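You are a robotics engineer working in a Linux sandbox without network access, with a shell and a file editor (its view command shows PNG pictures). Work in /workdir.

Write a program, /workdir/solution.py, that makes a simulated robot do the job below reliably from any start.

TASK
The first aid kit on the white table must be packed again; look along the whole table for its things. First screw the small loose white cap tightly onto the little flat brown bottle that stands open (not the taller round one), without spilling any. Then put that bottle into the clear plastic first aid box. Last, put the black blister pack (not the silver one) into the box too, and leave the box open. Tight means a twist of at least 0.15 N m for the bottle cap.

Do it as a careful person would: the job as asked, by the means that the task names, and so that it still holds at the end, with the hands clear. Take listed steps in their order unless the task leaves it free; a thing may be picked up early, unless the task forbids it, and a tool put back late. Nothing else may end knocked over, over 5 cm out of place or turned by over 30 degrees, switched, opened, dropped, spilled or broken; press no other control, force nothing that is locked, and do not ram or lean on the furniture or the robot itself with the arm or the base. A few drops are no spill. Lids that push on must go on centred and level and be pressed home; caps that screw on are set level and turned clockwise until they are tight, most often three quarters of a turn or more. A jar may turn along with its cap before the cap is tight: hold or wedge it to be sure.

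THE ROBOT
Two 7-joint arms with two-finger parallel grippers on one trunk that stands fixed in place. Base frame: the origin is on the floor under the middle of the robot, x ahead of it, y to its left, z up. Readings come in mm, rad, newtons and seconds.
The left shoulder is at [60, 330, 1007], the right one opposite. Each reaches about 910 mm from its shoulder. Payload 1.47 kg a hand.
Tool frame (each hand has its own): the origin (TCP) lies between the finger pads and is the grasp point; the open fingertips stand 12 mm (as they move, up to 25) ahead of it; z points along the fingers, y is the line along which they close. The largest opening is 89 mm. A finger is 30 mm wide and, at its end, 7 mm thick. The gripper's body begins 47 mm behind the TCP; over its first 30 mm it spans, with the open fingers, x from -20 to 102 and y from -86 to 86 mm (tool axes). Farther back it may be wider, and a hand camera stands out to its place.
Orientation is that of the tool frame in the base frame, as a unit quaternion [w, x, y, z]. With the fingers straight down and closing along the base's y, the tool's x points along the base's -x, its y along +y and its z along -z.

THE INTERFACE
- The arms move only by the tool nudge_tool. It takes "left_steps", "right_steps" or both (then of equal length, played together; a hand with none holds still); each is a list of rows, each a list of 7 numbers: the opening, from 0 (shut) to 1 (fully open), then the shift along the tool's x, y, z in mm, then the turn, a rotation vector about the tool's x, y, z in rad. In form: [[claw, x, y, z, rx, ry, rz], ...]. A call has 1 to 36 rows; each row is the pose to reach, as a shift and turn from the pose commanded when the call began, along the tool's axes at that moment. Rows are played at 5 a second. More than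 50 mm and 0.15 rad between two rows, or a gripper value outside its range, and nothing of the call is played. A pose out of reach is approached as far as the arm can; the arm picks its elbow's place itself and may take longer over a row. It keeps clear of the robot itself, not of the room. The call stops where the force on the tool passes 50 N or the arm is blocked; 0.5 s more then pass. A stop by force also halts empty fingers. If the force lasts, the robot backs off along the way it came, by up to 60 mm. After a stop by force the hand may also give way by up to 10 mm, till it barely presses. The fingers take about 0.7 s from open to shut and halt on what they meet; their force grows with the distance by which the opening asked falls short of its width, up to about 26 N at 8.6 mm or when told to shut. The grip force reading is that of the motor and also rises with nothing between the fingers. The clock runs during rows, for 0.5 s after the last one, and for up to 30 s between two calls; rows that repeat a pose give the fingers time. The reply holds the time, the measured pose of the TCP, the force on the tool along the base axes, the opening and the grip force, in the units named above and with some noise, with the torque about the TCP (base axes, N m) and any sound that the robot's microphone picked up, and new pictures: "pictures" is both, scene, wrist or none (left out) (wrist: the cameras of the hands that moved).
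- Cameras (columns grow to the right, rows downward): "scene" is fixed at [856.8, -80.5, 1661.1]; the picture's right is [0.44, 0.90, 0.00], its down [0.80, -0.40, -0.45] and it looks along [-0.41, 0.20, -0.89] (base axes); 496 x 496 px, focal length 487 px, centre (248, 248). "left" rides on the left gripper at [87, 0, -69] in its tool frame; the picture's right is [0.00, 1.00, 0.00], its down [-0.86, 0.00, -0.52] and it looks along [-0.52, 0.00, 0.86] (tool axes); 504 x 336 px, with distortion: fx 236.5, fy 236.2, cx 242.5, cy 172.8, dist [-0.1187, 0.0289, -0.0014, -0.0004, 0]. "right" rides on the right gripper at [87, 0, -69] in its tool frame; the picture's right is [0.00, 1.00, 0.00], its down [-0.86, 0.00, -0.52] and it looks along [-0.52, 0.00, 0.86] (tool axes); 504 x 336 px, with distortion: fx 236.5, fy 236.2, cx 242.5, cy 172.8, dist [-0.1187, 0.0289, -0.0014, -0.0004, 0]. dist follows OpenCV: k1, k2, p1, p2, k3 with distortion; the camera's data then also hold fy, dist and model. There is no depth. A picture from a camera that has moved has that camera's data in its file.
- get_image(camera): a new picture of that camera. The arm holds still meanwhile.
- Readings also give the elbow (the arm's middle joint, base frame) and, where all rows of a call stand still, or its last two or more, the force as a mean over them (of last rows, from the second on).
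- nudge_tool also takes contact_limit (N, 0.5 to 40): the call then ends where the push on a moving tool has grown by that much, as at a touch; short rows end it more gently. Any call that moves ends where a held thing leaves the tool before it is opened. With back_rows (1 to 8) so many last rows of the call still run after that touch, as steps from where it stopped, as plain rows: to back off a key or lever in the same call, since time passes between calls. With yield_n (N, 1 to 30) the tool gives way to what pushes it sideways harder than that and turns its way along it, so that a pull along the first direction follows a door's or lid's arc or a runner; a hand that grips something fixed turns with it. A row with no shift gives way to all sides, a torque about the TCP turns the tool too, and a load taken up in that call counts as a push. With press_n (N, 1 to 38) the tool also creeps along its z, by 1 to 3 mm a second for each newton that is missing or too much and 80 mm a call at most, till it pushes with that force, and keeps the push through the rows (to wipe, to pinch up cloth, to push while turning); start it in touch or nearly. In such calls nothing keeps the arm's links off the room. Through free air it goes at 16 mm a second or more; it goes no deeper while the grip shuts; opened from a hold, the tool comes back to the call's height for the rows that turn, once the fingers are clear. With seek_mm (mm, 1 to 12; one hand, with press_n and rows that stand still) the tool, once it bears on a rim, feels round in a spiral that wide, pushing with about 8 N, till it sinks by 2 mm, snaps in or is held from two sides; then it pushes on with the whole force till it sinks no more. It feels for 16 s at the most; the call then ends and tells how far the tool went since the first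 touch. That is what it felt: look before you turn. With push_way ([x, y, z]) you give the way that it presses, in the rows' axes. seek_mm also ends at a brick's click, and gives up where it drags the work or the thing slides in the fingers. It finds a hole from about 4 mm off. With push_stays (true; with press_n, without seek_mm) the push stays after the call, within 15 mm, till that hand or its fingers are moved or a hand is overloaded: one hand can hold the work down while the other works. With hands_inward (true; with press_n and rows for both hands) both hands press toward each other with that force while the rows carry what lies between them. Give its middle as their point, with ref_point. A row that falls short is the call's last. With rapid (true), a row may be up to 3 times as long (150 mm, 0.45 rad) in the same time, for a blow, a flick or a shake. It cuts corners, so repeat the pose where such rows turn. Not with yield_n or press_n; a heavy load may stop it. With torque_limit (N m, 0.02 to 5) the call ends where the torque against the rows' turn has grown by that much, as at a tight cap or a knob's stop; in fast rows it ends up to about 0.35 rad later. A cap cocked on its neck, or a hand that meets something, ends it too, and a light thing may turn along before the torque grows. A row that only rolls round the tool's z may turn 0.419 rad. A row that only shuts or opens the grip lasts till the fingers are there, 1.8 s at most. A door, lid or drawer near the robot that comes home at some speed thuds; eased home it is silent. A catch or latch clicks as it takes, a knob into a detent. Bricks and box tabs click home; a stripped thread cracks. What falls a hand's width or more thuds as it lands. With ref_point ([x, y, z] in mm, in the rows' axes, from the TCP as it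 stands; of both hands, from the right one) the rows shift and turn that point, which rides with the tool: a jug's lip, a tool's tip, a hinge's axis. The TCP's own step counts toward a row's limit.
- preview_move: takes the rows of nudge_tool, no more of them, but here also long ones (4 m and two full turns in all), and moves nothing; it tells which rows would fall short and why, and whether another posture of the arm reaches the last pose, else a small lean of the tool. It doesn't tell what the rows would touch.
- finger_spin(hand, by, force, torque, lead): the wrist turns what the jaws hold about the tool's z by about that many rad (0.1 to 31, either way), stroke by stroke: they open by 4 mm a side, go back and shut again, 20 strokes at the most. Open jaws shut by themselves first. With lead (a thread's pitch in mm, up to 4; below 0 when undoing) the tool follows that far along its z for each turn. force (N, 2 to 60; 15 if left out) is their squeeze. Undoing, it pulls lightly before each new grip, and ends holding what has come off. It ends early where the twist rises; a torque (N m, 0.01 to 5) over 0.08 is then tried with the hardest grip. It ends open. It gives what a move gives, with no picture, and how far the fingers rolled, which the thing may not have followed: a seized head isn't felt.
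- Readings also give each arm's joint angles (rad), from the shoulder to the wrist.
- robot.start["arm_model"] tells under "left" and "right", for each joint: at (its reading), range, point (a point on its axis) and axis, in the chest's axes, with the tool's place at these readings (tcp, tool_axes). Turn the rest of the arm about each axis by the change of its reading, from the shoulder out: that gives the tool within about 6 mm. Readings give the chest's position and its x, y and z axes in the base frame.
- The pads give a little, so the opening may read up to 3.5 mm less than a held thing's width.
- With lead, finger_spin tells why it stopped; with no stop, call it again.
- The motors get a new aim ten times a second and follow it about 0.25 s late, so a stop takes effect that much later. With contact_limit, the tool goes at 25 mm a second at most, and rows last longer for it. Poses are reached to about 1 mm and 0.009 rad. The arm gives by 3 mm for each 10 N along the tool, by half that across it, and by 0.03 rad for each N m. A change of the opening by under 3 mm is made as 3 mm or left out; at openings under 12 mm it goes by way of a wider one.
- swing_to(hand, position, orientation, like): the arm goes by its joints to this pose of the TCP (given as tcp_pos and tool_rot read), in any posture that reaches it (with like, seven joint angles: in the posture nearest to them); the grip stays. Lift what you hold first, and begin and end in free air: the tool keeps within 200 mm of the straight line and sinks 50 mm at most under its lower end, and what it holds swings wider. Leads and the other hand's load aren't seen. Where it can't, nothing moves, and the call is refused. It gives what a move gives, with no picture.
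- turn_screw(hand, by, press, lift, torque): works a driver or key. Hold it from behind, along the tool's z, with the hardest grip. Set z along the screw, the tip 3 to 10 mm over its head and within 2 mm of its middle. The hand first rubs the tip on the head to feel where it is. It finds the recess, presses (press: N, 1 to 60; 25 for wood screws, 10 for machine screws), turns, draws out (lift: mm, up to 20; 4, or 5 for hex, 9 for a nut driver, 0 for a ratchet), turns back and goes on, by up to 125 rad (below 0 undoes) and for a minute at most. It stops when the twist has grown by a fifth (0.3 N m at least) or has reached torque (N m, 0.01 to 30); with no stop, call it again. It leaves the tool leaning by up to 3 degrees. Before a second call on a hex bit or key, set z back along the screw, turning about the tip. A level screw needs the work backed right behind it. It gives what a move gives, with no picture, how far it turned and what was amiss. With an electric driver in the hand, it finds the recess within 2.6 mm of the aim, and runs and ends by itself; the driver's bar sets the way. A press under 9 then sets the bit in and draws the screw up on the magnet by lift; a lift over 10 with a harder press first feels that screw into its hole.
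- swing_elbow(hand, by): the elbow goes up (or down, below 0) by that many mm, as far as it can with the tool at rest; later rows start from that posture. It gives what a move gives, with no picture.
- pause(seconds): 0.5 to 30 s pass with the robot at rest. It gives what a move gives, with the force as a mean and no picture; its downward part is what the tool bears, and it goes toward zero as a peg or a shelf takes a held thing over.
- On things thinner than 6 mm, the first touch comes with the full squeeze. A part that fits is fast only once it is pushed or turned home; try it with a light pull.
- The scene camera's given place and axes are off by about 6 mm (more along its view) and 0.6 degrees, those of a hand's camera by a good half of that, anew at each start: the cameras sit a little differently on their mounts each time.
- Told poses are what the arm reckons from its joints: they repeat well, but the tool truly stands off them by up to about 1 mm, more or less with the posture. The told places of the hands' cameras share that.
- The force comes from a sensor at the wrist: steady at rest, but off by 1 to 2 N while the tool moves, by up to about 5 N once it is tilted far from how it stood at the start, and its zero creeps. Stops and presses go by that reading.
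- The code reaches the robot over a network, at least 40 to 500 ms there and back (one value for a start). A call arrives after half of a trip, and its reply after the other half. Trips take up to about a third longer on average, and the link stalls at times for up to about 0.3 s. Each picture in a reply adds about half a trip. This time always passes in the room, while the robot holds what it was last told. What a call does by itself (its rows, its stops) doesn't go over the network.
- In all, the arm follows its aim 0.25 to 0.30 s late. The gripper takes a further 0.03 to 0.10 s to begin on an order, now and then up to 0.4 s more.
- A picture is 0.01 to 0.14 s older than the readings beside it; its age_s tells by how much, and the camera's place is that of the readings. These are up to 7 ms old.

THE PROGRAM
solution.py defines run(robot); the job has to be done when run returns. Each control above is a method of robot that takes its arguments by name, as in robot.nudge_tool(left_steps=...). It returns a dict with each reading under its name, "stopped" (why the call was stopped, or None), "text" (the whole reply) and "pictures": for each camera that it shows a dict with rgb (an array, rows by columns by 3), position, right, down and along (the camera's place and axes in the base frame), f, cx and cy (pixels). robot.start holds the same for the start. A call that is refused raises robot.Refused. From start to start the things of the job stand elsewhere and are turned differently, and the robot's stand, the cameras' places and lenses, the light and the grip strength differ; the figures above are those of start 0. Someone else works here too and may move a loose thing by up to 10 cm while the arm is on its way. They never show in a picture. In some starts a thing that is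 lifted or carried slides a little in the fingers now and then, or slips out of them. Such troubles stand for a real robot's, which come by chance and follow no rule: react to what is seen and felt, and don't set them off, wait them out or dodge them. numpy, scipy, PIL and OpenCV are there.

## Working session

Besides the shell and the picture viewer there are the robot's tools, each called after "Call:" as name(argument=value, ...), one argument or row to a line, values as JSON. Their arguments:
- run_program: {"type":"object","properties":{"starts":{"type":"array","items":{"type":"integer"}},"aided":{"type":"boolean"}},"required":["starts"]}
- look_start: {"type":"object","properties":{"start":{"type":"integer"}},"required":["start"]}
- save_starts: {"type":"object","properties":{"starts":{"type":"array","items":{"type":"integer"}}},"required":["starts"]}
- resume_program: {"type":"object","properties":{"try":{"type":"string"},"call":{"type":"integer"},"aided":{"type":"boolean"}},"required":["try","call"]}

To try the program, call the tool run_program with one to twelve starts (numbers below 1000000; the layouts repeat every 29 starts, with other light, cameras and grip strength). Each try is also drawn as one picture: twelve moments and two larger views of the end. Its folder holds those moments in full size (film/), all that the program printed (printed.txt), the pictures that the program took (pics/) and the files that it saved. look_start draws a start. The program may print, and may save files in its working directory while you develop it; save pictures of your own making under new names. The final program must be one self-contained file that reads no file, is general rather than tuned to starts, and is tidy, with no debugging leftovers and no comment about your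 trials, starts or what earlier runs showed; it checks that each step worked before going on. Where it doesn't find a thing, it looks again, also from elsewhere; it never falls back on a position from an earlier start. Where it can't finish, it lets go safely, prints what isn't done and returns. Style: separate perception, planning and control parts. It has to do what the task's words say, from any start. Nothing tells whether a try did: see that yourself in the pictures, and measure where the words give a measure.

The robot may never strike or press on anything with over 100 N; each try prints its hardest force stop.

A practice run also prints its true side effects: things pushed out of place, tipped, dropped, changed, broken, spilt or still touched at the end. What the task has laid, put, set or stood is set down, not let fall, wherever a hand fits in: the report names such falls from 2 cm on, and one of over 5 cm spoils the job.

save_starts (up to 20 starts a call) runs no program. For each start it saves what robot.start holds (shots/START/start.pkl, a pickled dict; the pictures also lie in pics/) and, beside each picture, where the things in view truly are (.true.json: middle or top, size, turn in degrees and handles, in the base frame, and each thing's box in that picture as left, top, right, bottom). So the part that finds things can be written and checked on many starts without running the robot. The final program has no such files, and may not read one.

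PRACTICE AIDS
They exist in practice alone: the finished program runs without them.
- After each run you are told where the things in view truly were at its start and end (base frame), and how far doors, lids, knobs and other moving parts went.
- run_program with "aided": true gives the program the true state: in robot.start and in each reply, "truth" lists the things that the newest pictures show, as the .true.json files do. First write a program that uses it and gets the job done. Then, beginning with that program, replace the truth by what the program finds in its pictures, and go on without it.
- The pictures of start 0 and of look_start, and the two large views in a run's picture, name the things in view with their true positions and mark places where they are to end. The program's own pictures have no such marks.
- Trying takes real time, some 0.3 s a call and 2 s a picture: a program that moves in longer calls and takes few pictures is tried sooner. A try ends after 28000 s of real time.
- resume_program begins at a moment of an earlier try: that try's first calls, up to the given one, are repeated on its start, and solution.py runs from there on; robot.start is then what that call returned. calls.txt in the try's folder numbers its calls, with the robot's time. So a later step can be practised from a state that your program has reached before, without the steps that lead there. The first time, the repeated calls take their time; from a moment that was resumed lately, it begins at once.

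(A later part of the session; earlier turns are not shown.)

View /workdir/v/scene0.png

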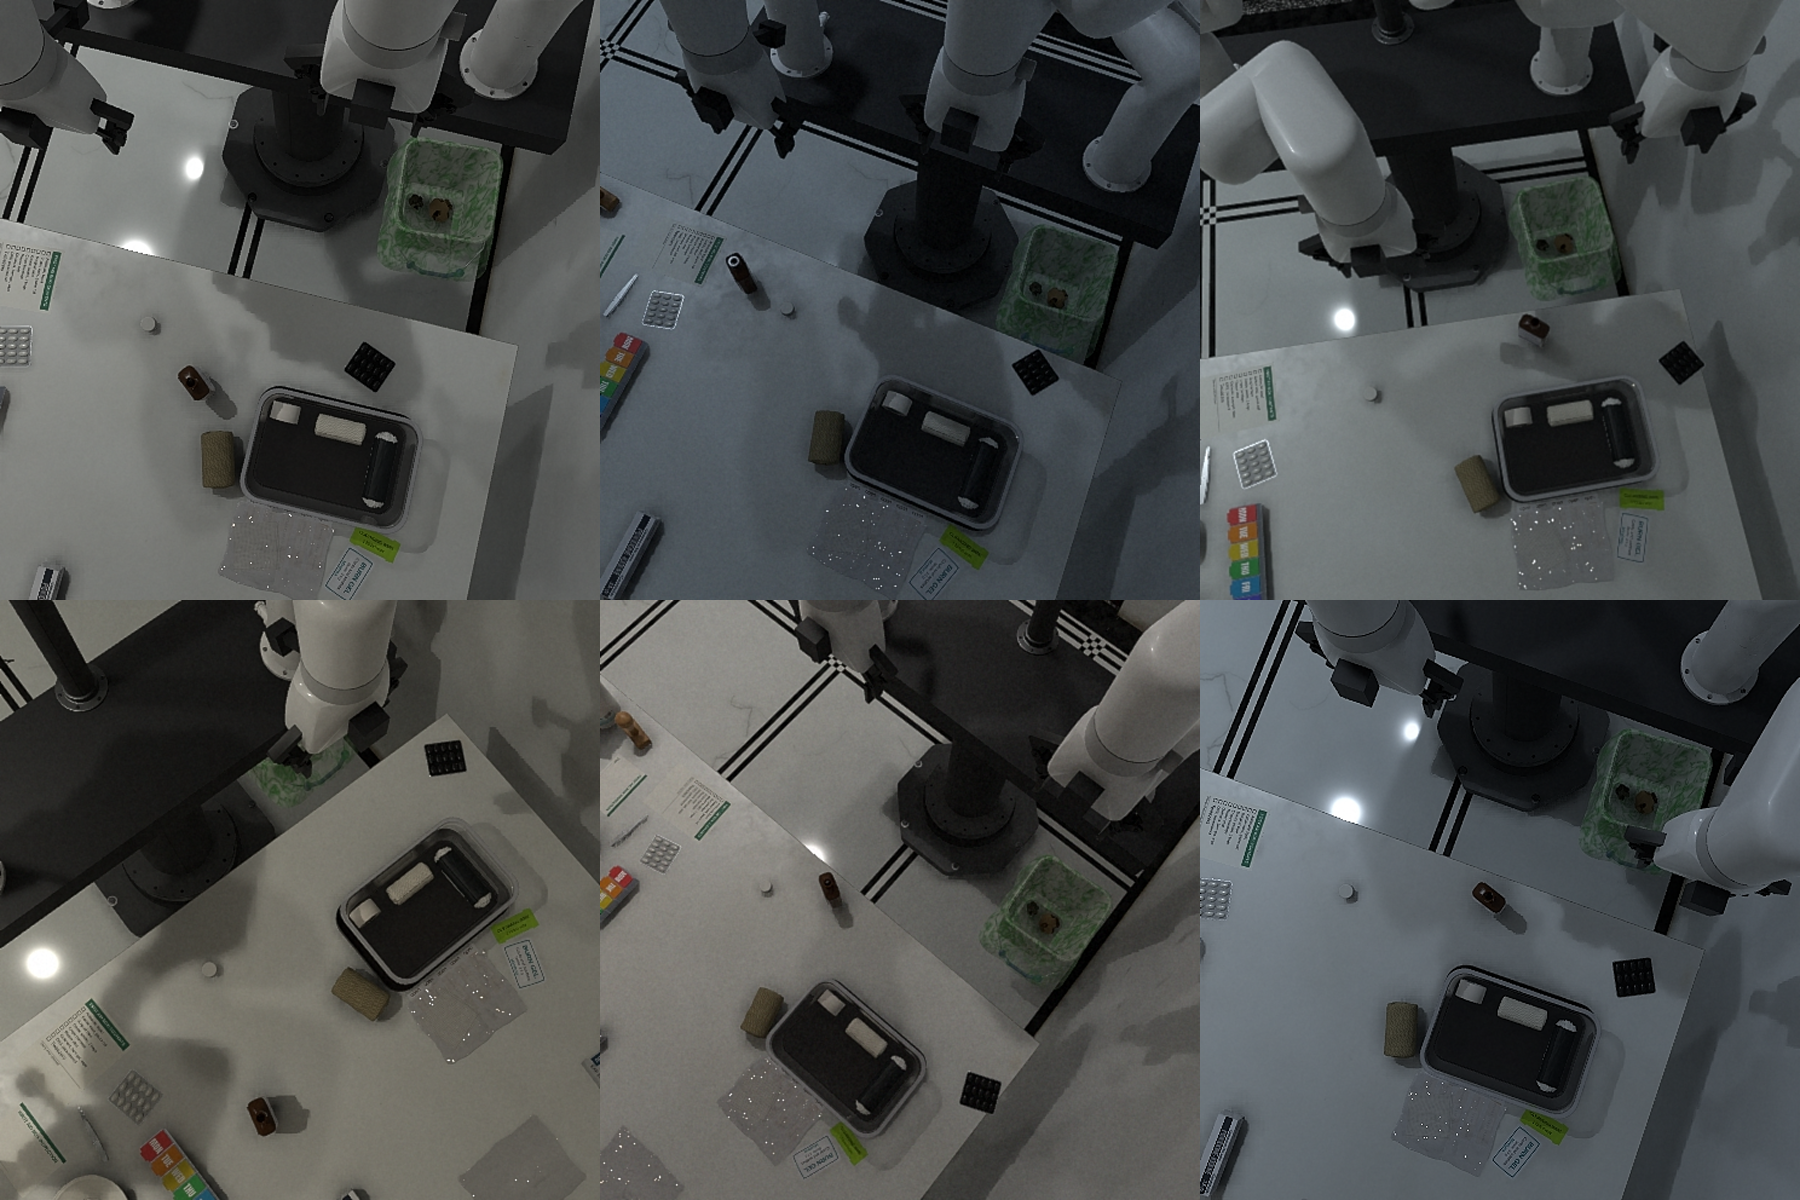

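View /workdir/v/wr.png

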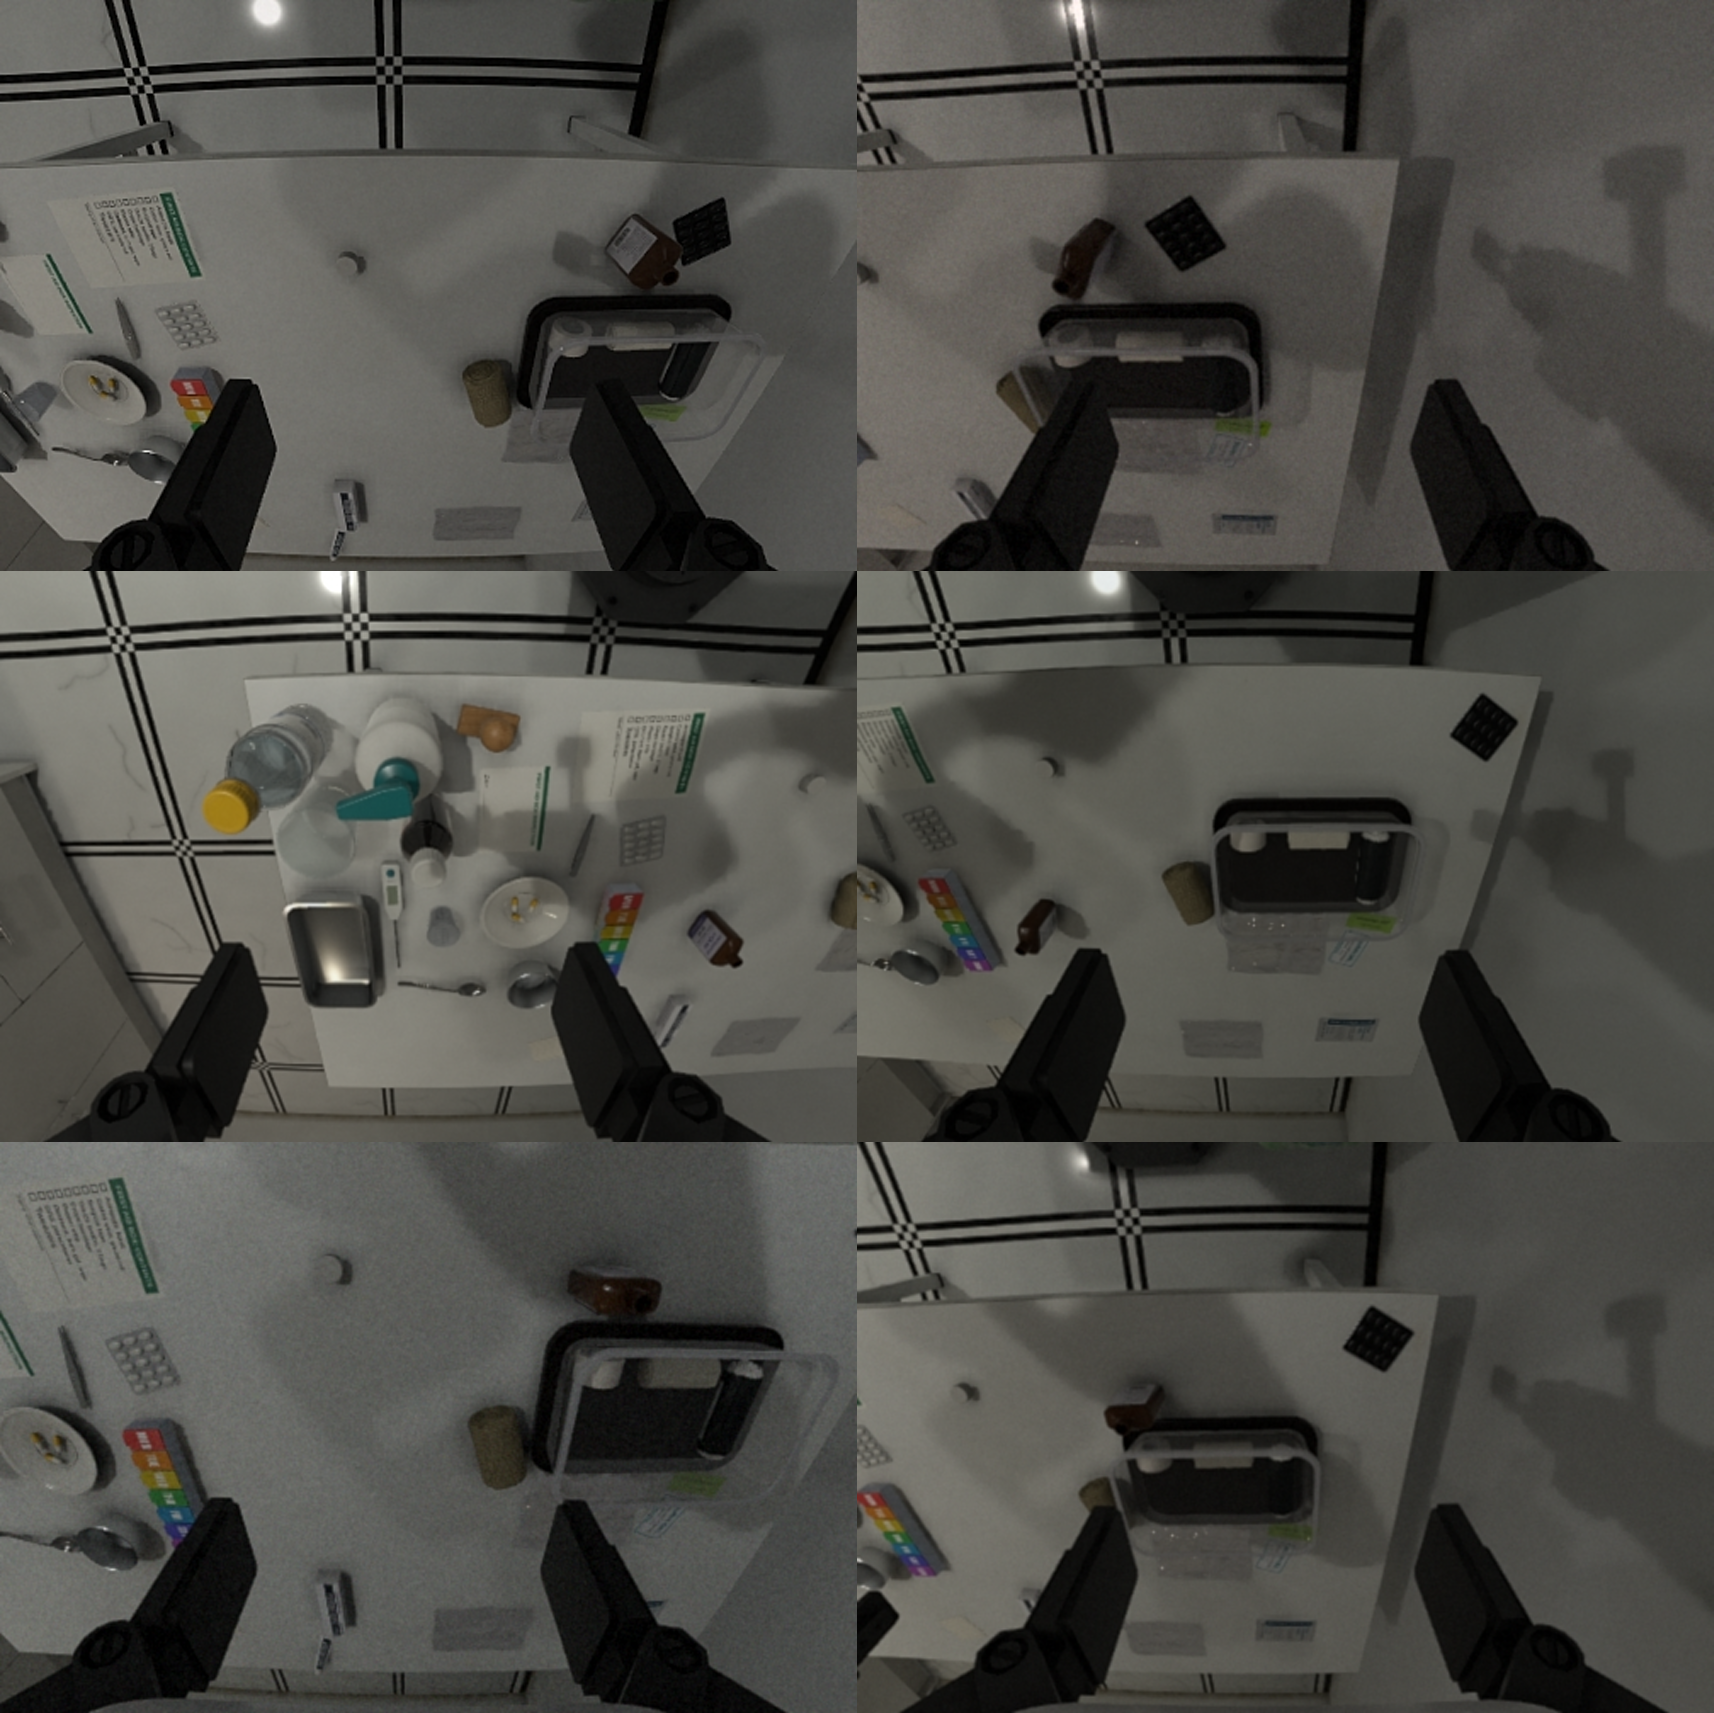

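```bash
cd /workdir; mkdir -p dev; cat > dev/cam.py <<'E'
import numpy as np, cv2, pickle, json
class Cam:
    def __init__(s,p):
        s.rgb=p.get('rgb'); s.o=np.array(p['position'],float)
        R=np.array([p['right'],p['down'],p['along']],float).T
        u,_,vt=np.linalg.svd(R); s.R=u@vt
        s.K=np.array([[p['f'],0,p['cx']],[0,p.get('fy',p['f']),p['cy']],[0,0,1.]])
        s.d=np.array(p.get('dist',[0]*5),float); s.p=p
    def proj(s,P):
        P=np.asarray(P,float); c=(P-s.o)@s.R
        x=c[...,0]/c[...,2]; y=c[...,1]/c[...,2]; r2=x*x+y*y
        k1,k2,p1,p2,k3=s.d; g=1+k1*r2+k2*r2**2+k3*r2**3
        xd=x*g+2*p1*x*y+p2*(r2+2*x*x); yd=y*g+p1*(r2+2*y*y)+2*p2*x*y
        return np.stack([s.K[0,0]*xd+s.K[0,2],s.K[1,1]*yd+s.K[1,2]],-1)
    def ray(s,uv):
        uv=np.asarray(uv,float).reshape(-1,1,2)
        n=cv2.undistortPointsIter(uv,s.K,s.d,None,None,(3,50,1e-9)).reshape(-1,2)
        return np.c_[n,np.ones(len(n))]@s.R.T
    def at(s,uv,z):
        r=s.ray(uv); return s.o+r*((z-s.o[2])/r[:,2])[:,None]
    def ortho(s,x0,x1,y0,y1,z,res=1.):
        X,Y=np.meshgrid(np.arange(x0,x1,res),np.arange(y0,y1,res),indexing='ij')
        uv=s.proj(np.stack([X,Y,np.full_like(X,z)],-1)).astype(np.float32)
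        return cv2.remap(s.rgb,uv[...,0],uv[...,1],cv2.INTER_CUBIC)
def start(i): return pickle.load(open(f'/workdir/shots/{i}/start.pkl','rb'))
def truth(i):
    th={}
    for c in ['scene','left','right']:
        for t in json.load(open(f'/workdir/shots/{i}/pics/000_{c}.true.json'))['things']:
            th[(t['name'],tuple(t['centre']))]=t
    return list(th.values())
def load(path):
    p=json.load(open(path[:-4]+'.json')); p['rgb']=cv2.imread(path)[...,::-1].copy(); return Cam(p)
E
python3 - <<'E'
import sys; sys.path.insert(0,'dev')
from cam import *
s=start(0); c=Cam(s['pictures']['left'])
print('table corner',c.at([(362,146),(330,300),(100,140)],730))
print('wall foot',c.at([(322,10),(315,100)],0))
for i in range(8):
    s=start(i)
    print(i,[ (k,p['f'],p.get('fy'),p['cx'],p['cy'],list(p.get('dist',[])),p.get('model'),p['rgb'].shape) for k,p in s['pictures'].items()])
ms=set()
from scipy.spatial.transform import Rotation as Ro
for i in range(40):
    s=start(i)
    for h in('left','right'):
        p=s['pictures'][h]; q=s[h+'_tool_rot']; R=Ro.from_quat([*q[1:],q[0]]).as_matrix()
        if h=='left' and i<12: print(i,(R.T@(p['position']-s[h+'_tcp_pos'])).round(1),(R.T@p['along']).round(3),(R.T@p['right']).round(3), np.round(q,2), s[h+'_joint angles'], s['right_joint angles'])
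        ms.add((p.get('model'),p['rgb'].shape))
print(ms)
E
```

```text
table corner [[504.89820625 471.26087916 730.        ]
 [993.03073193 516.5748715  730.        ]
 [492.4004749   13.93889205 730.        ]]
wall foot [[237.02376291 582.21582157   0.        ]
 [604.01723593 600.18644019   0.        ]]
0 [('scene', 487.4, None, 248.0, 248.0, [], None, (496, 496, 3)), ('right', 236.5, 236.2, 242.5, 172.8, [np.float64(-0.1187), np.float64(0.0289), np.float64(-0.0014), np.float64(-0.0004), np.float64(0.0)], 'radial', (336, 504, 3)), ('left', 236.5, 236.2, 242.5, 172.8, [np.float64(-0.1187), np.float64(0.0289), np.float64(-0.0014), np.float64(-0.0004), np.float64(0.0)], 'radial', (336, 504, 3))]
1 [('scene', 472.8, None, 248.0, 248.0, [], None, (496, 496, 3)), ('right', 236.5, 236.2, 242.5, 172.8, [np.float64(-0.1187), np.float64(0.0289), np.float64(-0.0014), np.float64(-0.0004), np.float64(0.0)], 'radial', (336, 504, 3)), ('left', 236.5, 236.2, 242.5, 172.8, [np.float64(-0.1187), np.float64(0.0289), np.float64(-0.0014), np.float64(-0.0004), np.float64(0.0)], 'radial', (336, 504, 3))]
2 [('scene', 547.1, None, 248.0, 248.0, [], None, (496, 496, 3)), ('right', 236.5, 236.2, 242.5, 172.8, [np.float64(-0.1187), np.float64(0.0289), np.float64(-0.0014), np.float64(-0.0004), np.float64(0.0)], 'radial', (336, 504, 3)), ('left', 236.5, 236.2, 242.5, 172.8, [np.float64(-0.1187), np.float64(0.0289), np.float64(-0.0014), np.float64(-0.0004), np.float64(0.0)], 'radial', (336, 504, 3))]
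3 [('scene', 502.0, None, 248.0, 248.0, [], None, (496, 496, 3)), ('right', 236.5, 236.2, 242.5, 172.8, [np.float64(-0.1187), np.float64(0.0289), np.float64(-0.0014), np.float64(-0.0004), np.float64(0.0)], 'radial', (336, 504, 3)), ('left', 236.5, 236.2, 242.5, 172.8, [np.float64(-0.1187), np.float64(0.0289), np.float64(-0.0014), np.float64(-0.0004), np.float64(0.0)], 'radial', (336, 504, 3))]
4 [('scene', 427.0, None, 248.0, 248.0, [], None, (496, 496, 3)), ('right', 236.5, 236.2, 242.5, 172.8, [np.float64(-0.1187), np.float64(0.0289), np.float64(-0.0014), np.float64(-0.0004), np.float64(0.0)], 'radial', (336, 504, 3)), ('left', 236.5, 236.2, 242.5, 172.8, [np.float64(-0.1187), np.float64(0.0289), np.float64(-0.0014), np.float64(-0.0004), np.float64(0.0)], 'radial', (336, 504, 3))]
5 [('scene', 582.6, None, 248.0, 248.0, [], None, (496, 496, 3)), ('right', 236.5, 236.2, 242.5, 172.8, [np.float64(-0.1187), np.float64(0.0289), np.float64(-0.0014), np.float64(-0.0004), np.float64(0.0)], 'radial', (336, 504, 3)), ('left', 236.5, 236.2, 242.5, 172.8, [np.float64(-0.1187), np.float64(0.0289), np.float64(-0.0014), np.float64(-0.0004), np.float64(0.0)], 'radial', (336, 504, 3))]
6 [('scene', 530.9, None, 248.0, 248.0, [], None, (496, 496, 3)), ('right', 236.5, 236.2, 242.5, 172.8, [np.float64(-0.1187), np.float64(0.0289), np.float64(-0.0014), np.float64(-0.0004), np.float64(0.0)], 'radial', (336, 504, 3)), ('left', 236.5, 236.2, 242.5, 172.8, [np.float64(-0.1187), np.float64(0.0289), np.float64(-0.0014), np.float64(-0.0004), np.float64(0.0)], 'radial', (336, 504, 3))]
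7 [('scene', 488.0, None, 248.0, 248.0, [], None, (496, 496, 3)), ('right', 236.5, 236.2, 242.5, 172.8, [np.float64(-0.1187), np.float64(0.0289), np.float64(-0.0014), np.float64(-0.0004), np.float64(0.0)], 'radial', (336, 504, 3)), ('left', 236.5, 236.2, 242.5, 172.8, [np.float64(-0.1187), np.float64(0.0289), np.float64(-0.0014), np.float64(-0.0004), np.float64(0.0)], 'radial', (336, 504, 3))]
0 [ 86.9  -0.1 -70.1] [-0.516  0.     0.856] [-0.001  1.    -0.001] [0. 0. 1. 0.] [0.56, -0.386, -0.319, 2.229, -0.124, 1.283, -2.843] [1.443, -0.499, -0.848, 2.079, -0.372, 1.419, -2.423]
1 [ 87.   -0.4 -70.1] [-0.515  0.001  0.857] [-0.     1.    -0.001] [0. 0. 1. 0.] [1.248, -0.623, -0.508, 2.047, -0.291, 1.651, -2.342] [0.799, -0.265, -0.134, 2.004, -0.037, 1.401, -2.466]
2 [ 85.9  -0.1 -67.8] [-0.518 -0.001  0.855] [-0.     1.     0.001] [0. 0. 1. 0.] [-1.407, -0.527, 0.873, 1.848, 0.398, 1.646, 2.567] [0.531, -0.087, -0.002, 1.937, 0.0, 1.293, -2.615]
3 [ 86.8   0.1 -69.8] [-0.519 -0.001  0.855] [-0.     1.     0.001] [-0.  0.  1.  0.] [1.093, -0.517, -0.426, 2.122, -0.206, 1.499, -2.41] [0.923, -0.171, -0.41, 2.032, -0.072, 1.267, -2.604]
4 [ 86.9  -0.3 -70. ] [-0.517 -0.001  0.856] [-0.003  1.    -0.001] [ 0.  0.  1. -0.] [0.593, -0.515, -0.272, 2.108, -0.131, 1.529, -2.784] [1.005, -0.426, -0.344, 2.009, -0.14, 1.534, -2.447]
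5 [ 87.1   0.  -69.6] [-0.517  0.     0.856] [ 0.  1. -0.] [0. 0. 1. 0.] [0.997, -0.421, -0.867, 2.14, -0.33, 1.299, -2.876] [0.476, 0.056, 0.155, 1.777, -0.012, 1.312, -2.506]
6 [ 87.   -0.6 -69.9] [-0.519 -0.001  0.855] [0.002 1.    0.002] [0. 0. 1. 0.] [1.054, -0.438, -0.379, 1.97, -0.157, 1.581, -2.435] [1.478, -0.435, -0.873, 2.037, -0.337, 1.403, -2.433]
7 [ 87.1  -0.2 -70. ] [-0.516 -0.001  0.857] [-0.001  1.     0.   ] [0. 0. 1. 0.] [0.689, -0.316, -0.065, 2.032, -0.021, 1.424, -2.513] [1.492, -0.419, -0.89, 2.049, -0.33, 1.377, -2.428]
8 [ 86.9  -0.1 -69.8] [-0.516  0.001  0.856] [ 0.     1.    -0.001] [0. 0. 1. 0.] [-1.904, -1.143, 0.956, 1.864, 0.934, 1.963, 2.246] [0.194, 0.375, 0.48, 1.422, -0.173, 1.388, -2.466]
9 [ 86.9   0.  -69.7] [-0.516  0.001  0.856] [-0.001  1.    -0.001] [ 0. -0.  1. -0.] [1.058, -0.475, -0.389, 2.002, -0.173, 1.583, -2.433] [-0.922, -0.26, 0.141, 1.93, 0.035, 1.471, 2.353]
10 [ 86.9   0.  -69.8] [-0.518  0.001  0.856] [ 0.001  1.    -0.001] [-0.  0.  1.  0.] [0.721, -0.635, -0.382, 2.094, -0.223, 1.648, -2.749] [0.62, -0.173, 0.068, 1.852, 0.012, 1.461, -2.457]
11 [ 87.   -0.2 -70.3] [-0.516 -0.001  0.856] [-0.002  1.     0.   ] [0. 0. 1. 0.] [1.002, -0.407, -0.808, 2.096, -0.298, 1.346, -2.838] [0.635, -0.187, 0.051, 1.955, 0.009, 1.372, -2.459]
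{('radial', (336, 504, 3))}
```

```bash
cd /workdir; cat > dev/lib.py <<'E'
import numpy as np, cv2, pickle
from scipy.spatial.transform import Rotation as Rot
def qR(q): return Rot.from_quat([q[1],q[2],q[3],q[0]]).as_matrix()
def Rq(R):
    q=Rot.from_matrix(R).as_quat(); return [q[3],q[0],q[1],q[2]]
def Rz(a): return Rot.from_rotvec([0,0,a]).as_matrix()
def Ry(a): return Rot.from_rotvec([0,a,0]).as_matrix()
def Rx(a): return Rot.from_rotvec([a,0,0]).as_matrix()
DOWN=np.diag([-1.,1,-1])
def down(yaw,pitch=0): return Rz(yaw)@Ry(-pitch)@DOWN
class B:
    def __init__(s,robot):
        s.r=robot; s.s=dict(robot.start); s.claw={h:s.s[h+'_gripper_width']/88.8 for h in('left','right')}; s.log=[]
        for h in s.claw: s.claw[h]=min(1,s.claw[h])
    def up(s,rep,tag=''):
        s.s.update(rep); s.log.append((tag,{k:v for k,v in rep.items()})); return rep
    def pose(s,h): return np.array(s.s[h+'_tcp_pos']),qR(s.s[h+'_tool_rot'])
    def show(s,h,tag):
        d=s.s; print(tag,'t',d['t'],'p',d[h+'_tcp_pos'],'F',d[h+'_force'],'T',d[h+'_torque'],'w',d[h+'_gripper_width'],d[h+'_gripper_force'],'q',d[h+'_joint angles'],'el',d[h+'_elbow'],'|',d['stopped'])
    def go(s,h,p=None,R=None,claw=None,step=40,astep=.14,hold=0,tag='go',**kw):
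        p0,R0=s.pose(h); p=p0 if p is None else np.array(p,float); R=R0 if R is None else R
        if claw is not None: s.claw[h]=claw
        d=R0.T@(p-p0); rv=Rot.from_matrix(R0.T@R).as_rotvec()
        n=int(max(1,np.ceil(np.linalg.norm(d)/step),np.ceil(np.linalg.norm(rv)/astep))); n=min(n,36-hold)
        rows=[[s.claw[h],*(d*k/n),*(rv*k/n)] for k in list(range(1,n+1))+[n]*hold]
        kw.setdefault('pictures','none')
        rep=s.up(s.r.nudge_tool(**{h+'_steps':[[float(x) for x in r] for r in rows]},**kw),tag); s.show(h,tag); return rep
    def rel(s,h,d,**kw): return s.go(h,s.pose(h)[0]+np.array(d,float),**kw)
    def pic(s,c,tag=''):
        rep=s.up(s.r.get_image(camera=c),'pic '+tag); return rep
    def save(s): pickle.dump(s.log,open('log.pkl','wb'))
def find(rep,name): return [t for t in rep['truth'] if t['name']==name] if isinstance(rep['truth'],list) else [t for t in rep['truth']['things'] if t['name']==name]
E
cat > dev/e1.py <<'E'
def run(robot):
    b=B(robot); h='right'
    print(type(robot.start['truth']))
    cap=np.array(find(robot.start,'bottle cap')[0]['centre']); bot=np.array(find(robot.start,'antiseptic bottle')[0]['centre'])
    b.go('left',[380,300,1050])
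    b.go(h,[cap[0],cap[1],900],down(0),hold=2); r=b.pic(h); print(r['text']); print(r.keys())
    b.go(h,[cap[0],cap[1],800],down(0),claw=.5,hold=2); b.pic(h)
    b.go(h,[cap[0],cap[1],765],down(0),hold=1)
    r=b.go(h,[cap[0],cap[1],735],down(0),step=3,contact_limit=4); print(r['text']); b.pic(h)
    b.rel(h,[0,0,6])
    b.go(h,claw=0,hold=4); b.pic(h)
    b.go(h,[cap[0],cap[1],880],step=25,hold=2); b.pic(h)
    b.go(h,[bot[0]-30,bot[1],880],hold=2); b.pic(h)
    b.go(h,[bot[0],bot[1],860],hold=2); b.pic(h)
    r=b.go(h,[bot[0],bot[1],810],step=2,contact_limit=4); print(r['text']); r=b.pic(h); print(r['truth'])
    for k in range(4):
        r=b.up(robot.finger_spin(hand=h,by=3.0,force=20,torque=.2,lead=2.5)); print(r['text']); r=b.pic(h)
        print(find(r,'bottle cap'),find(r,'antiseptic bottle'))
    b.save()
E
cat > dev/mk.sh <<'E'
#!/bin/bash
cat /workdir/dev/lib.py /workdir/dev/$1.py > /workdir/solution.py
E
chmod +x dev/mk.sh; dev/mk.sh e1
```

```text
(no output)
```

Call:
run_program(
  starts=[0],
  aided=true,
)

```text
start 0: the program ran to its end; ended at 51 s after 27 calls; force stops 0; side effects: none; picture: runs/003_start0/film.png
truly, at the start (base frame, mm): antiseptic bottle middle [640.0, -48.0, 773.0], turned -103.0 degrees; first aid box middle [736.0, 211.0, 770.0], turned 1.0 degrees; blister pack middle [592.0, 322.0, 732.0], turned -7.0 degrees; bottle cap middle [610.0, -110.0, 737.0], turned 0.0 degrees; gauze bandage middle [694.0, 217.0, 751.0]; contents list middle [585.0, -345.0, 731.0], its own corners [[538.0, -422.0, 730.0], [643.0, -415.0, 730.0], [632.0, -268.0, 730.0], [528.0, -275.0, 731.0]], 100% lying open; surgical tape roll middle [689.0, 130.0, 757.0], turned 90.0 degrees; cotton wool roll middle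 [737.0, 288.0, 753.0]; first aid lid middle [736.0, 210.0, 736.0], turned -179.0 degrees; blister pack middle [695.0, -310.0, 732.0], turned 14.0 degrees
truly, at the end (base frame, mm): antiseptic bottle middle [643.0, -52.0, 773.0], turned 127.0 degrees; first aid box middle [736.0, 211.0, 770.0], turned 1.0 degrees; blister pack middle [592.0, 322.0, 732.0], turned -7.0 degrees; bottle cap middle [643.0, -52.0, 816.0], turned 29.0 degrees; crepe bandage middle [780.0, 48.0, 750.0]; surgical tape roll middle [689.0, 130.0, 757.0], turned 90.0 degrees; gauze bandage middle [694.0, 217.0, 751.0]; blister pack middle [695.0, -310.0, 732.0], turned 14.0 degrees; first aid lid middle [736.0, 210.0, 736.0], turned -179.0 degrees; Monday lid middle [772.0, -322.0, 754.0], turned to -0.0 degrees (shut 0.0, open 125.0); contents list middle [585.0, -345.0, 731.0], its own corners [[538.0, -422.0, 730.0], [643.0, -415.0, 730.0], [632.0, -268.0, 730.0], [528.0, -275.0, 731.0]], 100% lying open; Tuesday lid middle [798.0, -321.0, 754.0], turned to -0.0 degrees (shut 0.0, open 125.0); gauze swab middle [893.0, 136.0, 732.0], its own corners [[868.0, 93.0, 734.0], [936.0, 112.0, 731.0], [917.0, 179.0, 732.0], [850.0, 160.0, 732.0]], 100% lying open; plaster strip middle [868.0, 172.0, 731.0], its own corners [[825.0, 106.0, 731.0], [911.0, 106.0, 731.0], [911.0, 238.0, 731.0], [825.0, 238.0, 730.0]], 100% lying open; Wednesday lid middle [824.0, -320.0, 754.0], turned to -0.0 degrees (shut 0.0, open 125.0); clear plastic bag middle [893.0, 168.0, 732.0]
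truly, parts that move: Monday lid turns from 0 (shut) to 125 (open) degrees: -0 at the start, -0 to -0 on the way, -0 at the end; Tuesday lid turns from 0 (shut) to 125 (open) degrees: -0 at the start, -0 to -0 on the way, -0 at the end; Wednesday lid turns from 0 (shut) to 125 (open) degrees: -0 at the start, -0 to -0 on the way, -0 at the end; tweezer arm turns from 0 (shut) to 2 (open) degrees: -0 at the start, -0 to -0 on the way, -0 at the end; Thursday lid turns from 0 (shut) to 125 (open) degrees: -0 at the start, -0 to -0 on the way, -0 at the end; Friday lid turns from 0 (shut) to 125 (open) degrees: -0 at the start, -0 to -0 on the way, -0 at the end
23.0, 14.0], 'yaw': 29.0, 'tilt': 0, 'foot_top_z': [809.0, 823.0]}] [{'name': 'antiseptic bottle', 'centre': [643.0, -52.0, 773.0], 'size': [52.0, 28.0, 87.0], 'yaw': 127.0, 'tilt': 0, 'foot_top_z': [730.0, 817.0]}]
t: 48.6
left_tcp_pos: [379.8, 299.8, 1050.2]
left_tool_rot: [0.0, 0.0, 1.0, 0.0]
left_force: [0.1, 0.4, 0.1]
left_mean force: [0.04, 0.3, 0.0]
left_torque: [-0.05, 0.02, 0.0]
left_gripper_width: 88.8
left_gripper_force: 0.1
left_joint angles: [0.515, -0.576, -0.319, 2.297, -0.175, 1.401, -2.868]
left_elbow: [-34.1, 401.7, 1279.9]
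right_tcp_pos: [642.4, -47.9, 849.4]
right_tool_rot: [-0.002, 0.961, -0.276, 0.0]
right_force: [0.0, -0.1, -0.1]
right_mean force: [-0.02, -0.08, -0.15]
right_torque: [0.02, -0.01, -0.01]
right_gripper_width: 0.0
right_gripper_force: 20.9
right_joint angles: [0.754, 0.77, -0.443, 1.34, 0.344, 1.103, 0.827]
right_elbow: [249.2, -183.1, 1184.1]
chest position: [0.0, -0.0, 1007.1]
chest axes: [[1.0, 0.0, 0.0], [0.0, 1.0, 0.0], [0.0, 0.0, 1.0]]
fingers rolled: 0.0
strokes: 0
stopped: the jaws are shut, and hold nothing
[{'name': 'bottle cap', 'centre': [643.0, -52.0, 816.0], 'size': [23.0, 23.0, 14.0], 'yaw': 29.0, 'tilt': 0, 'foot_top_z': [809.0, 823.0]}] [{'name': 'antiseptic bottle', 'centre': [643.0, -52.0, 773.0], 'size': [52.0, 28.0, 87.0], 'yaw': 127.0, 'tilt': 0, 'foot_top_z': [730.0, 817.0]}]
t: 51.0
left_tcp_pos: [379.8, 299.8, 1050.2]
left_tool_rot: [0.0, 0.0, 1.0, 0.0]
left_force: [-0.2, 0.4, 0.2]
left_mean force: [0.04, 0.32, 0.0]
left_torque: [-0.06, -0.03, 0.0]
left_gripper_width: 88.8
left_gripper_force: 0.0
left_joint angles: [0.515, -0.576, -0.319, 2.297, -0.175, 1.401, -2.868]
left_elbow: [-34.1, 401.7, 1279.9]
right_tcp_pos: [642.4, -47.9, 849.4]
right_tool_rot: [-0.002, 0.961, -0.276, 0.0]
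right_force: [0.0, -0.3, -0.1]
right_mean force: [-0.01, -0.1, -0.15]
right_torque: [0.05, -0.01, -0.01]
right_gripper_width: 0.0
right_gripper_force: 20.9
right_joint angles: [0.754, 0.77, -0.443, 1.34, 0.344, 1.103, 0.827]
right_elbow: [249.2, -183.1, 1184.1]
chest position: [0.0, -0.0, 1007.1]
chest axes: [[1.0, 0.0, 0.0], [0.0, 1.0, 0.0], [0.0, 0.0, 1.0]]
fingers rolled: 0.0
strokes: 0
stopped: the jaws are shut, and hold nothing
[{'name': 'bottle cap', 'centre': [643.0, -52.0, 816.0], 'size': [23.0, 23.0, 14.0], 'yaw': 29.0, 'tilt': 0, 'foot_top_z': [809.0, 823.0]}] [{'name': 'antiseptic bottle', 'centre': [643.0, -52.0, 773.0], 'size': [52.0, 28.0, 87.0], 'yaw': 127.0, 'tilt': 0, 'foot_top_z': [730.0, 817.0]}]
```

```bash
cd /workdir/runs/003_start0; ls . pics film; grep -v -E '^(left_|chest|right_(tool|joint|elbow))' printed.txt | cut -c1-330 | head -90; cat calls.txt | cut -c1-150 | head -30
```

```text
.:
calls.txt
film
film.png
log.pkl
pics
printed.txt
solution.py

film:
00_0s.png
01_5s.png
02_5s.png
03_12s.png
04_17s.png
05_17s.png
06_29s.png
07_29s.png
08_46s.png
09_51s.png
10_51s.png
11_51s.png

pics:
000_left.json
000_left.png
000_right.json
000_right.png
000_scene.json
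000_scene.png
003_right.json
003_right.png
006_right.json
006_right.png
009_right.json
009_right.png
013_right.json
013_right.png
015_right.json
015_right.png
017_right.json
017_right.png
020_right.json
020_right.png
022_right.json
022_right.png
025_right.json
025_right.png
028_right.json
028_right.png
030_right.json
030_right.png
032_right.json
032_right.png
<class 'list'>
go t 1.1 p [379.5, 299.9, 1050.1] F [0.1, 0.3, 0.0] T [-0.04, 0.02, 0.0] w 88.8 0.0 q [0.515, -0.578, -0.319, 2.299, -0.175, 1.4, -2.868] el [-35.2, 403.0, 1280.0] | None
go t 3.6 p [609.5, -109.7, 900.4] F [0.4, 0.0, -0.3] T [0.0, 0.04, 0.01] w 88.8 0.2 q [1.019, 0.625, -0.827, 1.583, 0.49, 1.155, -3.06] el [198.0, -180.0, 1224.0] | None
taken
dict_keys(['stopped', 'text', 'taken', 'truth', 'pictures'])
go t 5.5 p [610.4, -110.3, 799.7] F [-0.5, -0.1, 0.4] T [0.02, -0.08, 0.0] w 44.4 0.0 q [0.873, 0.707, -0.6, 1.672, 0.48, 0.916, -3.056] el [226.0, -178.0, 1202.0] | None
go t 6.8 p [610.2, -109.8, 764.2] F [0.1, 0.0, -0.3] T [-0.01, 0.01, 0.0] w 44.4 0.0 q [0.82, 0.75, -0.524, 1.691, 0.483, 0.829, -3.061] el [237.8, -177.9, 1190.0] | None
go t 8.6 p [610.8, -110.2, 754.1] F [-0.3, 0.1, 0.4] T [-0.01, -0.05, 0.0] w 44.4 0.0 q [0.719, 0.737, -0.398, 1.695, 0.38, 0.782, -3.0] el [248.9, -191.9, 1191.3] | stopped in row 6 (right hand): the force on the tool changed by as much as was asked; the commanded pose now lies on the row's line, as far along as the tool got
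t: 8.6
right_tcp_pos: [610.8, -110.2, 754.1]
right_force: [-0.3, 0.1, 0.4]
right_torque: [-0.01, -0.05, 0.0]
right_gripper_width: 44.4
right_gripper_force: 0.0
right joints allow a turn about the tool's z of: [6.283, -0.873]
stopped in row 6 (right hand): the force on the tool changed by as much as was asked; the commanded pose now lies on the row's line, as far along as the tool got
go t 9.7 p [610.0, -109.7, 759.3] F [0.2, -0.1, 0.3] T [0.01, 0.02, 0.0] w 44.4 0.0 q [0.696, 0.717, -0.37, 1.702, 0.346, 0.782, -2.979] el [247.9, -197.1, 1196.0] | None
go t 11.8 p [610.2, -109.8, 760.1] F [0.2, 0.1, 0.1] T [-0.01, 0.02, 0.0] w 22.8 26.0 q [0.696, 0.716, -0.37, 1.702, 0.346, 0.784, -2.979] el [248.0, -198.2, 1195.8] | None
go t 14.2 p [609.6, -109.7, 880.2] F [0.1, 0.4, -0.3] T [-0.05, 0.01, 0.01] w 22.8 25.8 q [0.738, 0.525, -0.438, 1.637, 0.253, 1.03, -2.92] el [214.1, -220.0, 1237.1] | None
go t 15.9 p [609.9, -47.9, 880.0] F [-0.1, -0.3, 0.0] T [0.04, -0.01, 0.0] w 22.8 25.7 q [0.768, 0.609, -0.387, 1.496, 0.25, 1.08, -2.815] el [223.1, -199.9, 1220.0] | None
go t 17.5 p [639.9, -47.8, 859.6] F [0.3, 0.0, 0.0] T [0.01, 0.05, -0.01] w 22.8 25.7 q [0.705, 0.73, -0.363, 1.354, 0.271, 1.1, -2.836] el [248.8, -194.0, 1193.0] | None
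go t 20.3 p [640.8, -47.9, 847.1] F [0.2, 0.0, 0.5] T [0.01, 0.07, 0.0] w 22.8 25.4 q [0.698, 0.747, -0.353, 1.361, 0.272, 1.075, -2.838] el [252.2, -192.8, 1189.1] | stopped in row 9 (right hand): the force on the tool changed by as much as was asked; the commanded pose now lies on the row's line, as far along as the tool got
t: 20.3
right_tcp_pos: [640.8, -47.9, 847.1]
right_force: [0.2, 0.0, 0.5]
right_torque: [0.01, 0.07, 0.0]
right_gripper_width: 22.8
right_gripper_force: 25.4
right joints allow a turn about the tool's z of: [6.283, -0.349]
stopped in row 9 (right hand): the force on the tool changed by as much as was asked; the commanded pose now lies on the row's line, as far along as the tool got
[{'name': 'antiseptic bottle', 'centre': [641.0, -48.0, 774.0], 'size': [52.0, 28.0, 87.0], 'yaw': -103.0, 'tilt': 0, 'foot_top_z': [730.0, 817.0]}, {'name': 'first aid box', 'centre': [736.0, 211.0, 770.0], 'size': [162.0, 240.0, 74.0], 'yaw': 1.0, 'tilt': 0, 'foot_top_z': [733.0, 807.0]}, {'name': 'blister pack', 'centre': [59
t: 28.6
right_tcp_pos: [640.8, -48.0, 846.2]
right_force: [-0.4, 0.0, 0.0]
right_mean force: [-0.16, 0.31, -0.11]
right_torque: [0.0, -0.06, 0.0]
right_gripper_width: 34.7
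right_gripper_force: 0.0
fingers rolled: 3.002
strokes: 2
[{'name': 'bottle cap', 'centre': [641.0, -48.0, 816.0], 'size': [23.0, 23.0, 14.0], 'yaw': -172.0, 'tilt': 0, 'foot_top_z': [809.0, 823.0]}] [{'name': 'antiseptic bottle', 'centre': [641.0, -48.0, 773.0], 'size': [52.0, 28.0, 87.0], 'yaw': -103.0, 'tilt': 0, 'foot_top_z': [730.0, 817.0]}]
t: 46.1
right_tcp_pos: [641.7, -47.6, 849.2]
right_force: [-0.2, 0.0, 0.4]
right_mean force: [0.53, 0.33, 3.14]
right_torque: [0.0, -0.03, 0.0]
right_gripper_width: 0.0
right_gripper_force: 21.6
fingers rolled: 2.793
strokes: 2
stopped: the grip shut on nothing
[{'name': 'bottle cap', 'centre': [643.0, -52.0, 816.0], 'size': [23.0, 23.0, 14.0], 'yaw': 29.0, 'tilt': 0, 'foot_top_z': [809.0, 823.0]}] [{'name': 'antiseptic bottle', 'centre': [643.0, -52.0, 773.0], 'size': [52.0, 28.0, 87.0], 'yaw': 127.0, 'tilt': 0, 'foot_top_z': [730.0, 817.0]}]
t: 48.6
right_tcp_pos: [642.4, -47.9, 849.4]
right_force: [0.0, -0.1, -0.1]
right_mean force: [-0.02, -0.08, -0.15]
right_torque: [0.02, -0.01, -0.01]
right_gripper_width: 0.0
right_gripper_force: 20.9
fingers rolled: 0.0
strokes: 0
stopped: the jaws are shut, and hold nothing
[{'name': 'bottle cap', 'centre': [643.0, -52.0, 816.0], 'size': [23.0, 23.0, 14.0], 'yaw': 29.0, 'tilt': 0, 'foot_top_z': [809.0, 823.0]}] [{'name': 'antiseptic bottle', 'centre': [643.0, -52.0, 773.0], 'size': [52.0, 28.0, 87.0], 'yaw': 127.0, 'tilt': 0, 'foot_top_z': [730.0, 817.0]}]
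t: 51.0
right_tcp_pos: [642.4, -47.9, 849.4]
right_force: [0.0, -0.3, -0.1]
right_mean force: [-0.01, -0.1, -0.15]
right_torque: [0.05, -0.01, -0.01]
right_gripper_width: 0.0
right_gripper_force: 20.9
fingers rolled: 0.0
strokes: 0
stopped: the jaws are shut, and hold nothing
[{'name': 'bottle cap', 'centre': [643.0, -52.0, 816.0], 'size': [23.0, 23.0, 14.0], 'yaw': 29.0, 'tilt': 0, 'foot_top_z': [809.0, 823.0]}] [{'name': 'antiseptic bottle', 'centre': [643.0, -52.0, 773.0], 'size': [52.0, 28.0, 87.0], 'yaw': 127.0, 'tilt': 0, 'foot_top_z': [730.0, 817.0]}]
1 1.1 s nudge_tool
2 3.6 s nudge_tool
3 3.7 s get_image
4 5.5 s nudge_tool
5 5.6 s get_image
6 6.8 s nudge_tool
7 8.6 s nudge_tool
8 8.8 s get_image
9 9.7 s nudge_tool
10 11.8 s nudge_tool
11 12.0 s get_image
12 14.2 s nudge_tool
13 14.3 s get_image
14 15.9 s nudge_tool
15 16.1 s get_image
16 17.5 s nudge_tool
17 17.8 s get_image
18 20.3 s nudge_tool
19 20.5 s get_image
20 28.6 s finger_spin
21 28.8 s get_image
22 46.1 s finger_spin
23 46.3 s get_image
24 48.6 s finger_spin
25 48.8 s get_image
26 51.0 s finger_spin
27 51.2 s get_image
```

View /workdir/runs/003_start0/film.png

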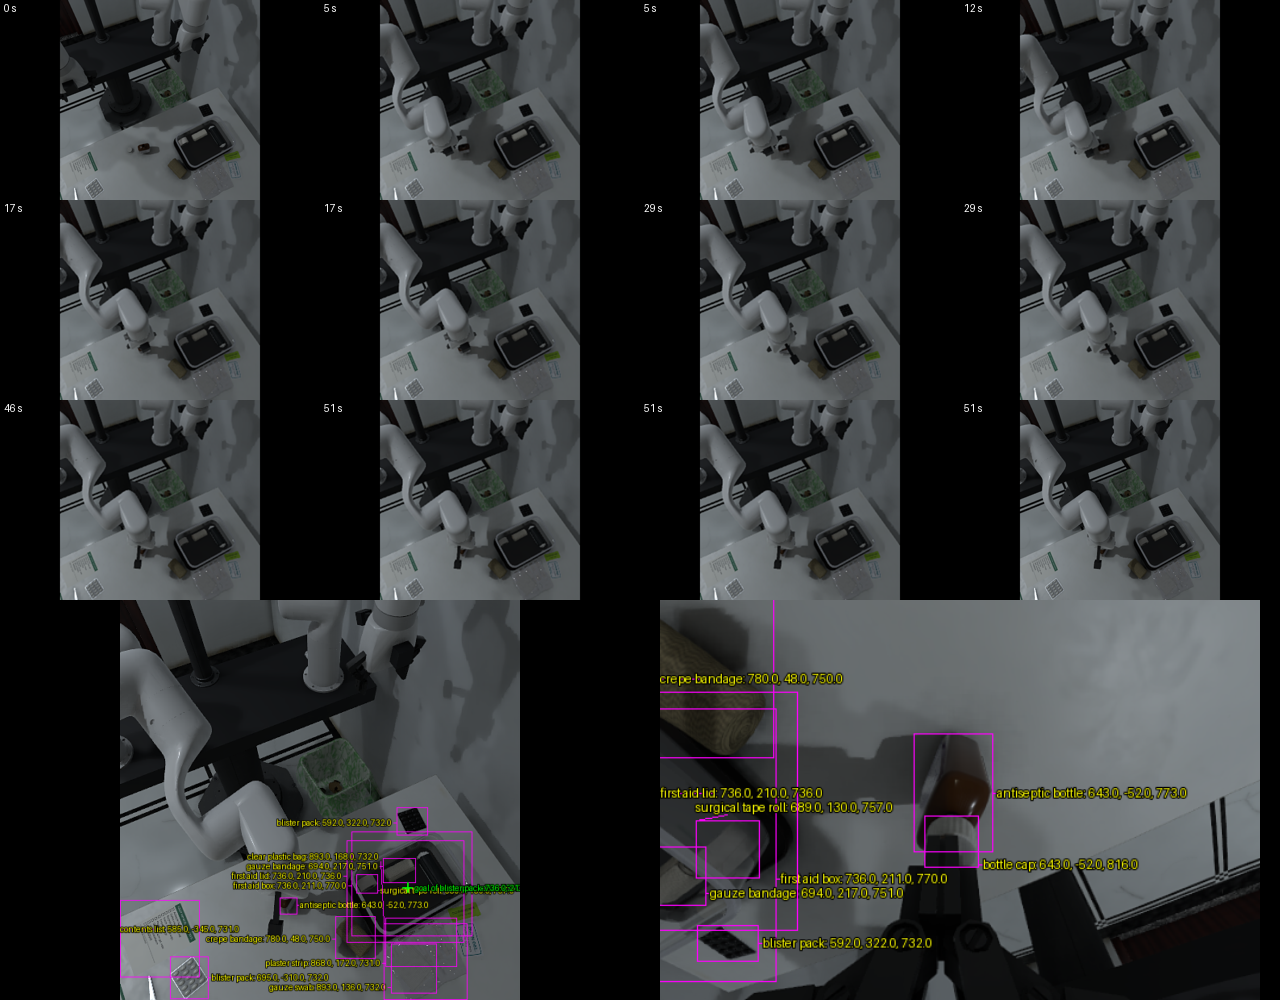

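```bash
cd /workdir; cat > dev/sheet.py <<'E'
import sys,cv2,numpy as np,glob
def sheet(files,out,cols=3,scale=1.0,crop=None,gain=1.6):
    ims=[]
    for f in files:
        im=cv2.imread(f) if isinstance(f,str) else f
        if crop: im=im[crop[1]:crop[3],crop[0]:crop[2]]
        im=np.clip(im.astype(float)*gain,0,255).astype(np.uint8)
        im=cv2.resize(im,None,fx=scale,fy=scale,interpolation=cv2.INTER_CUBIC)
        if isinstance(f,str): cv2.putText(im,f.split('/')[-1][:-4],(3,14),0,.5,(0,255,255),1)
        ims.append(im)
    H=max(i.shape[0] for i in ims); W=max(i.shape[1] for i in ims)
    ims=[cv2.copyMakeBorder(i,0,H-i.shape[0],0,W-i.shape[1],0) for i in ims]
    while len(ims)%cols: ims.append(ims[0]*0)
    cv2.imwrite(out,np.vstack([np.hstack(ims[i:i+cols]) for i in range(0,len(ims),cols)]))
E
python3 - <<'E'
import sys; sys.path.insert(0,'dev')
from sheet import *
sheet([f'runs/003_start0/pics/{n:03d}_right.png' for n in (3,6,9,13,15,17,20,22,25)],'v/a.png',3,2,(120,70,370,320))
E
```

```text
(no output)
```

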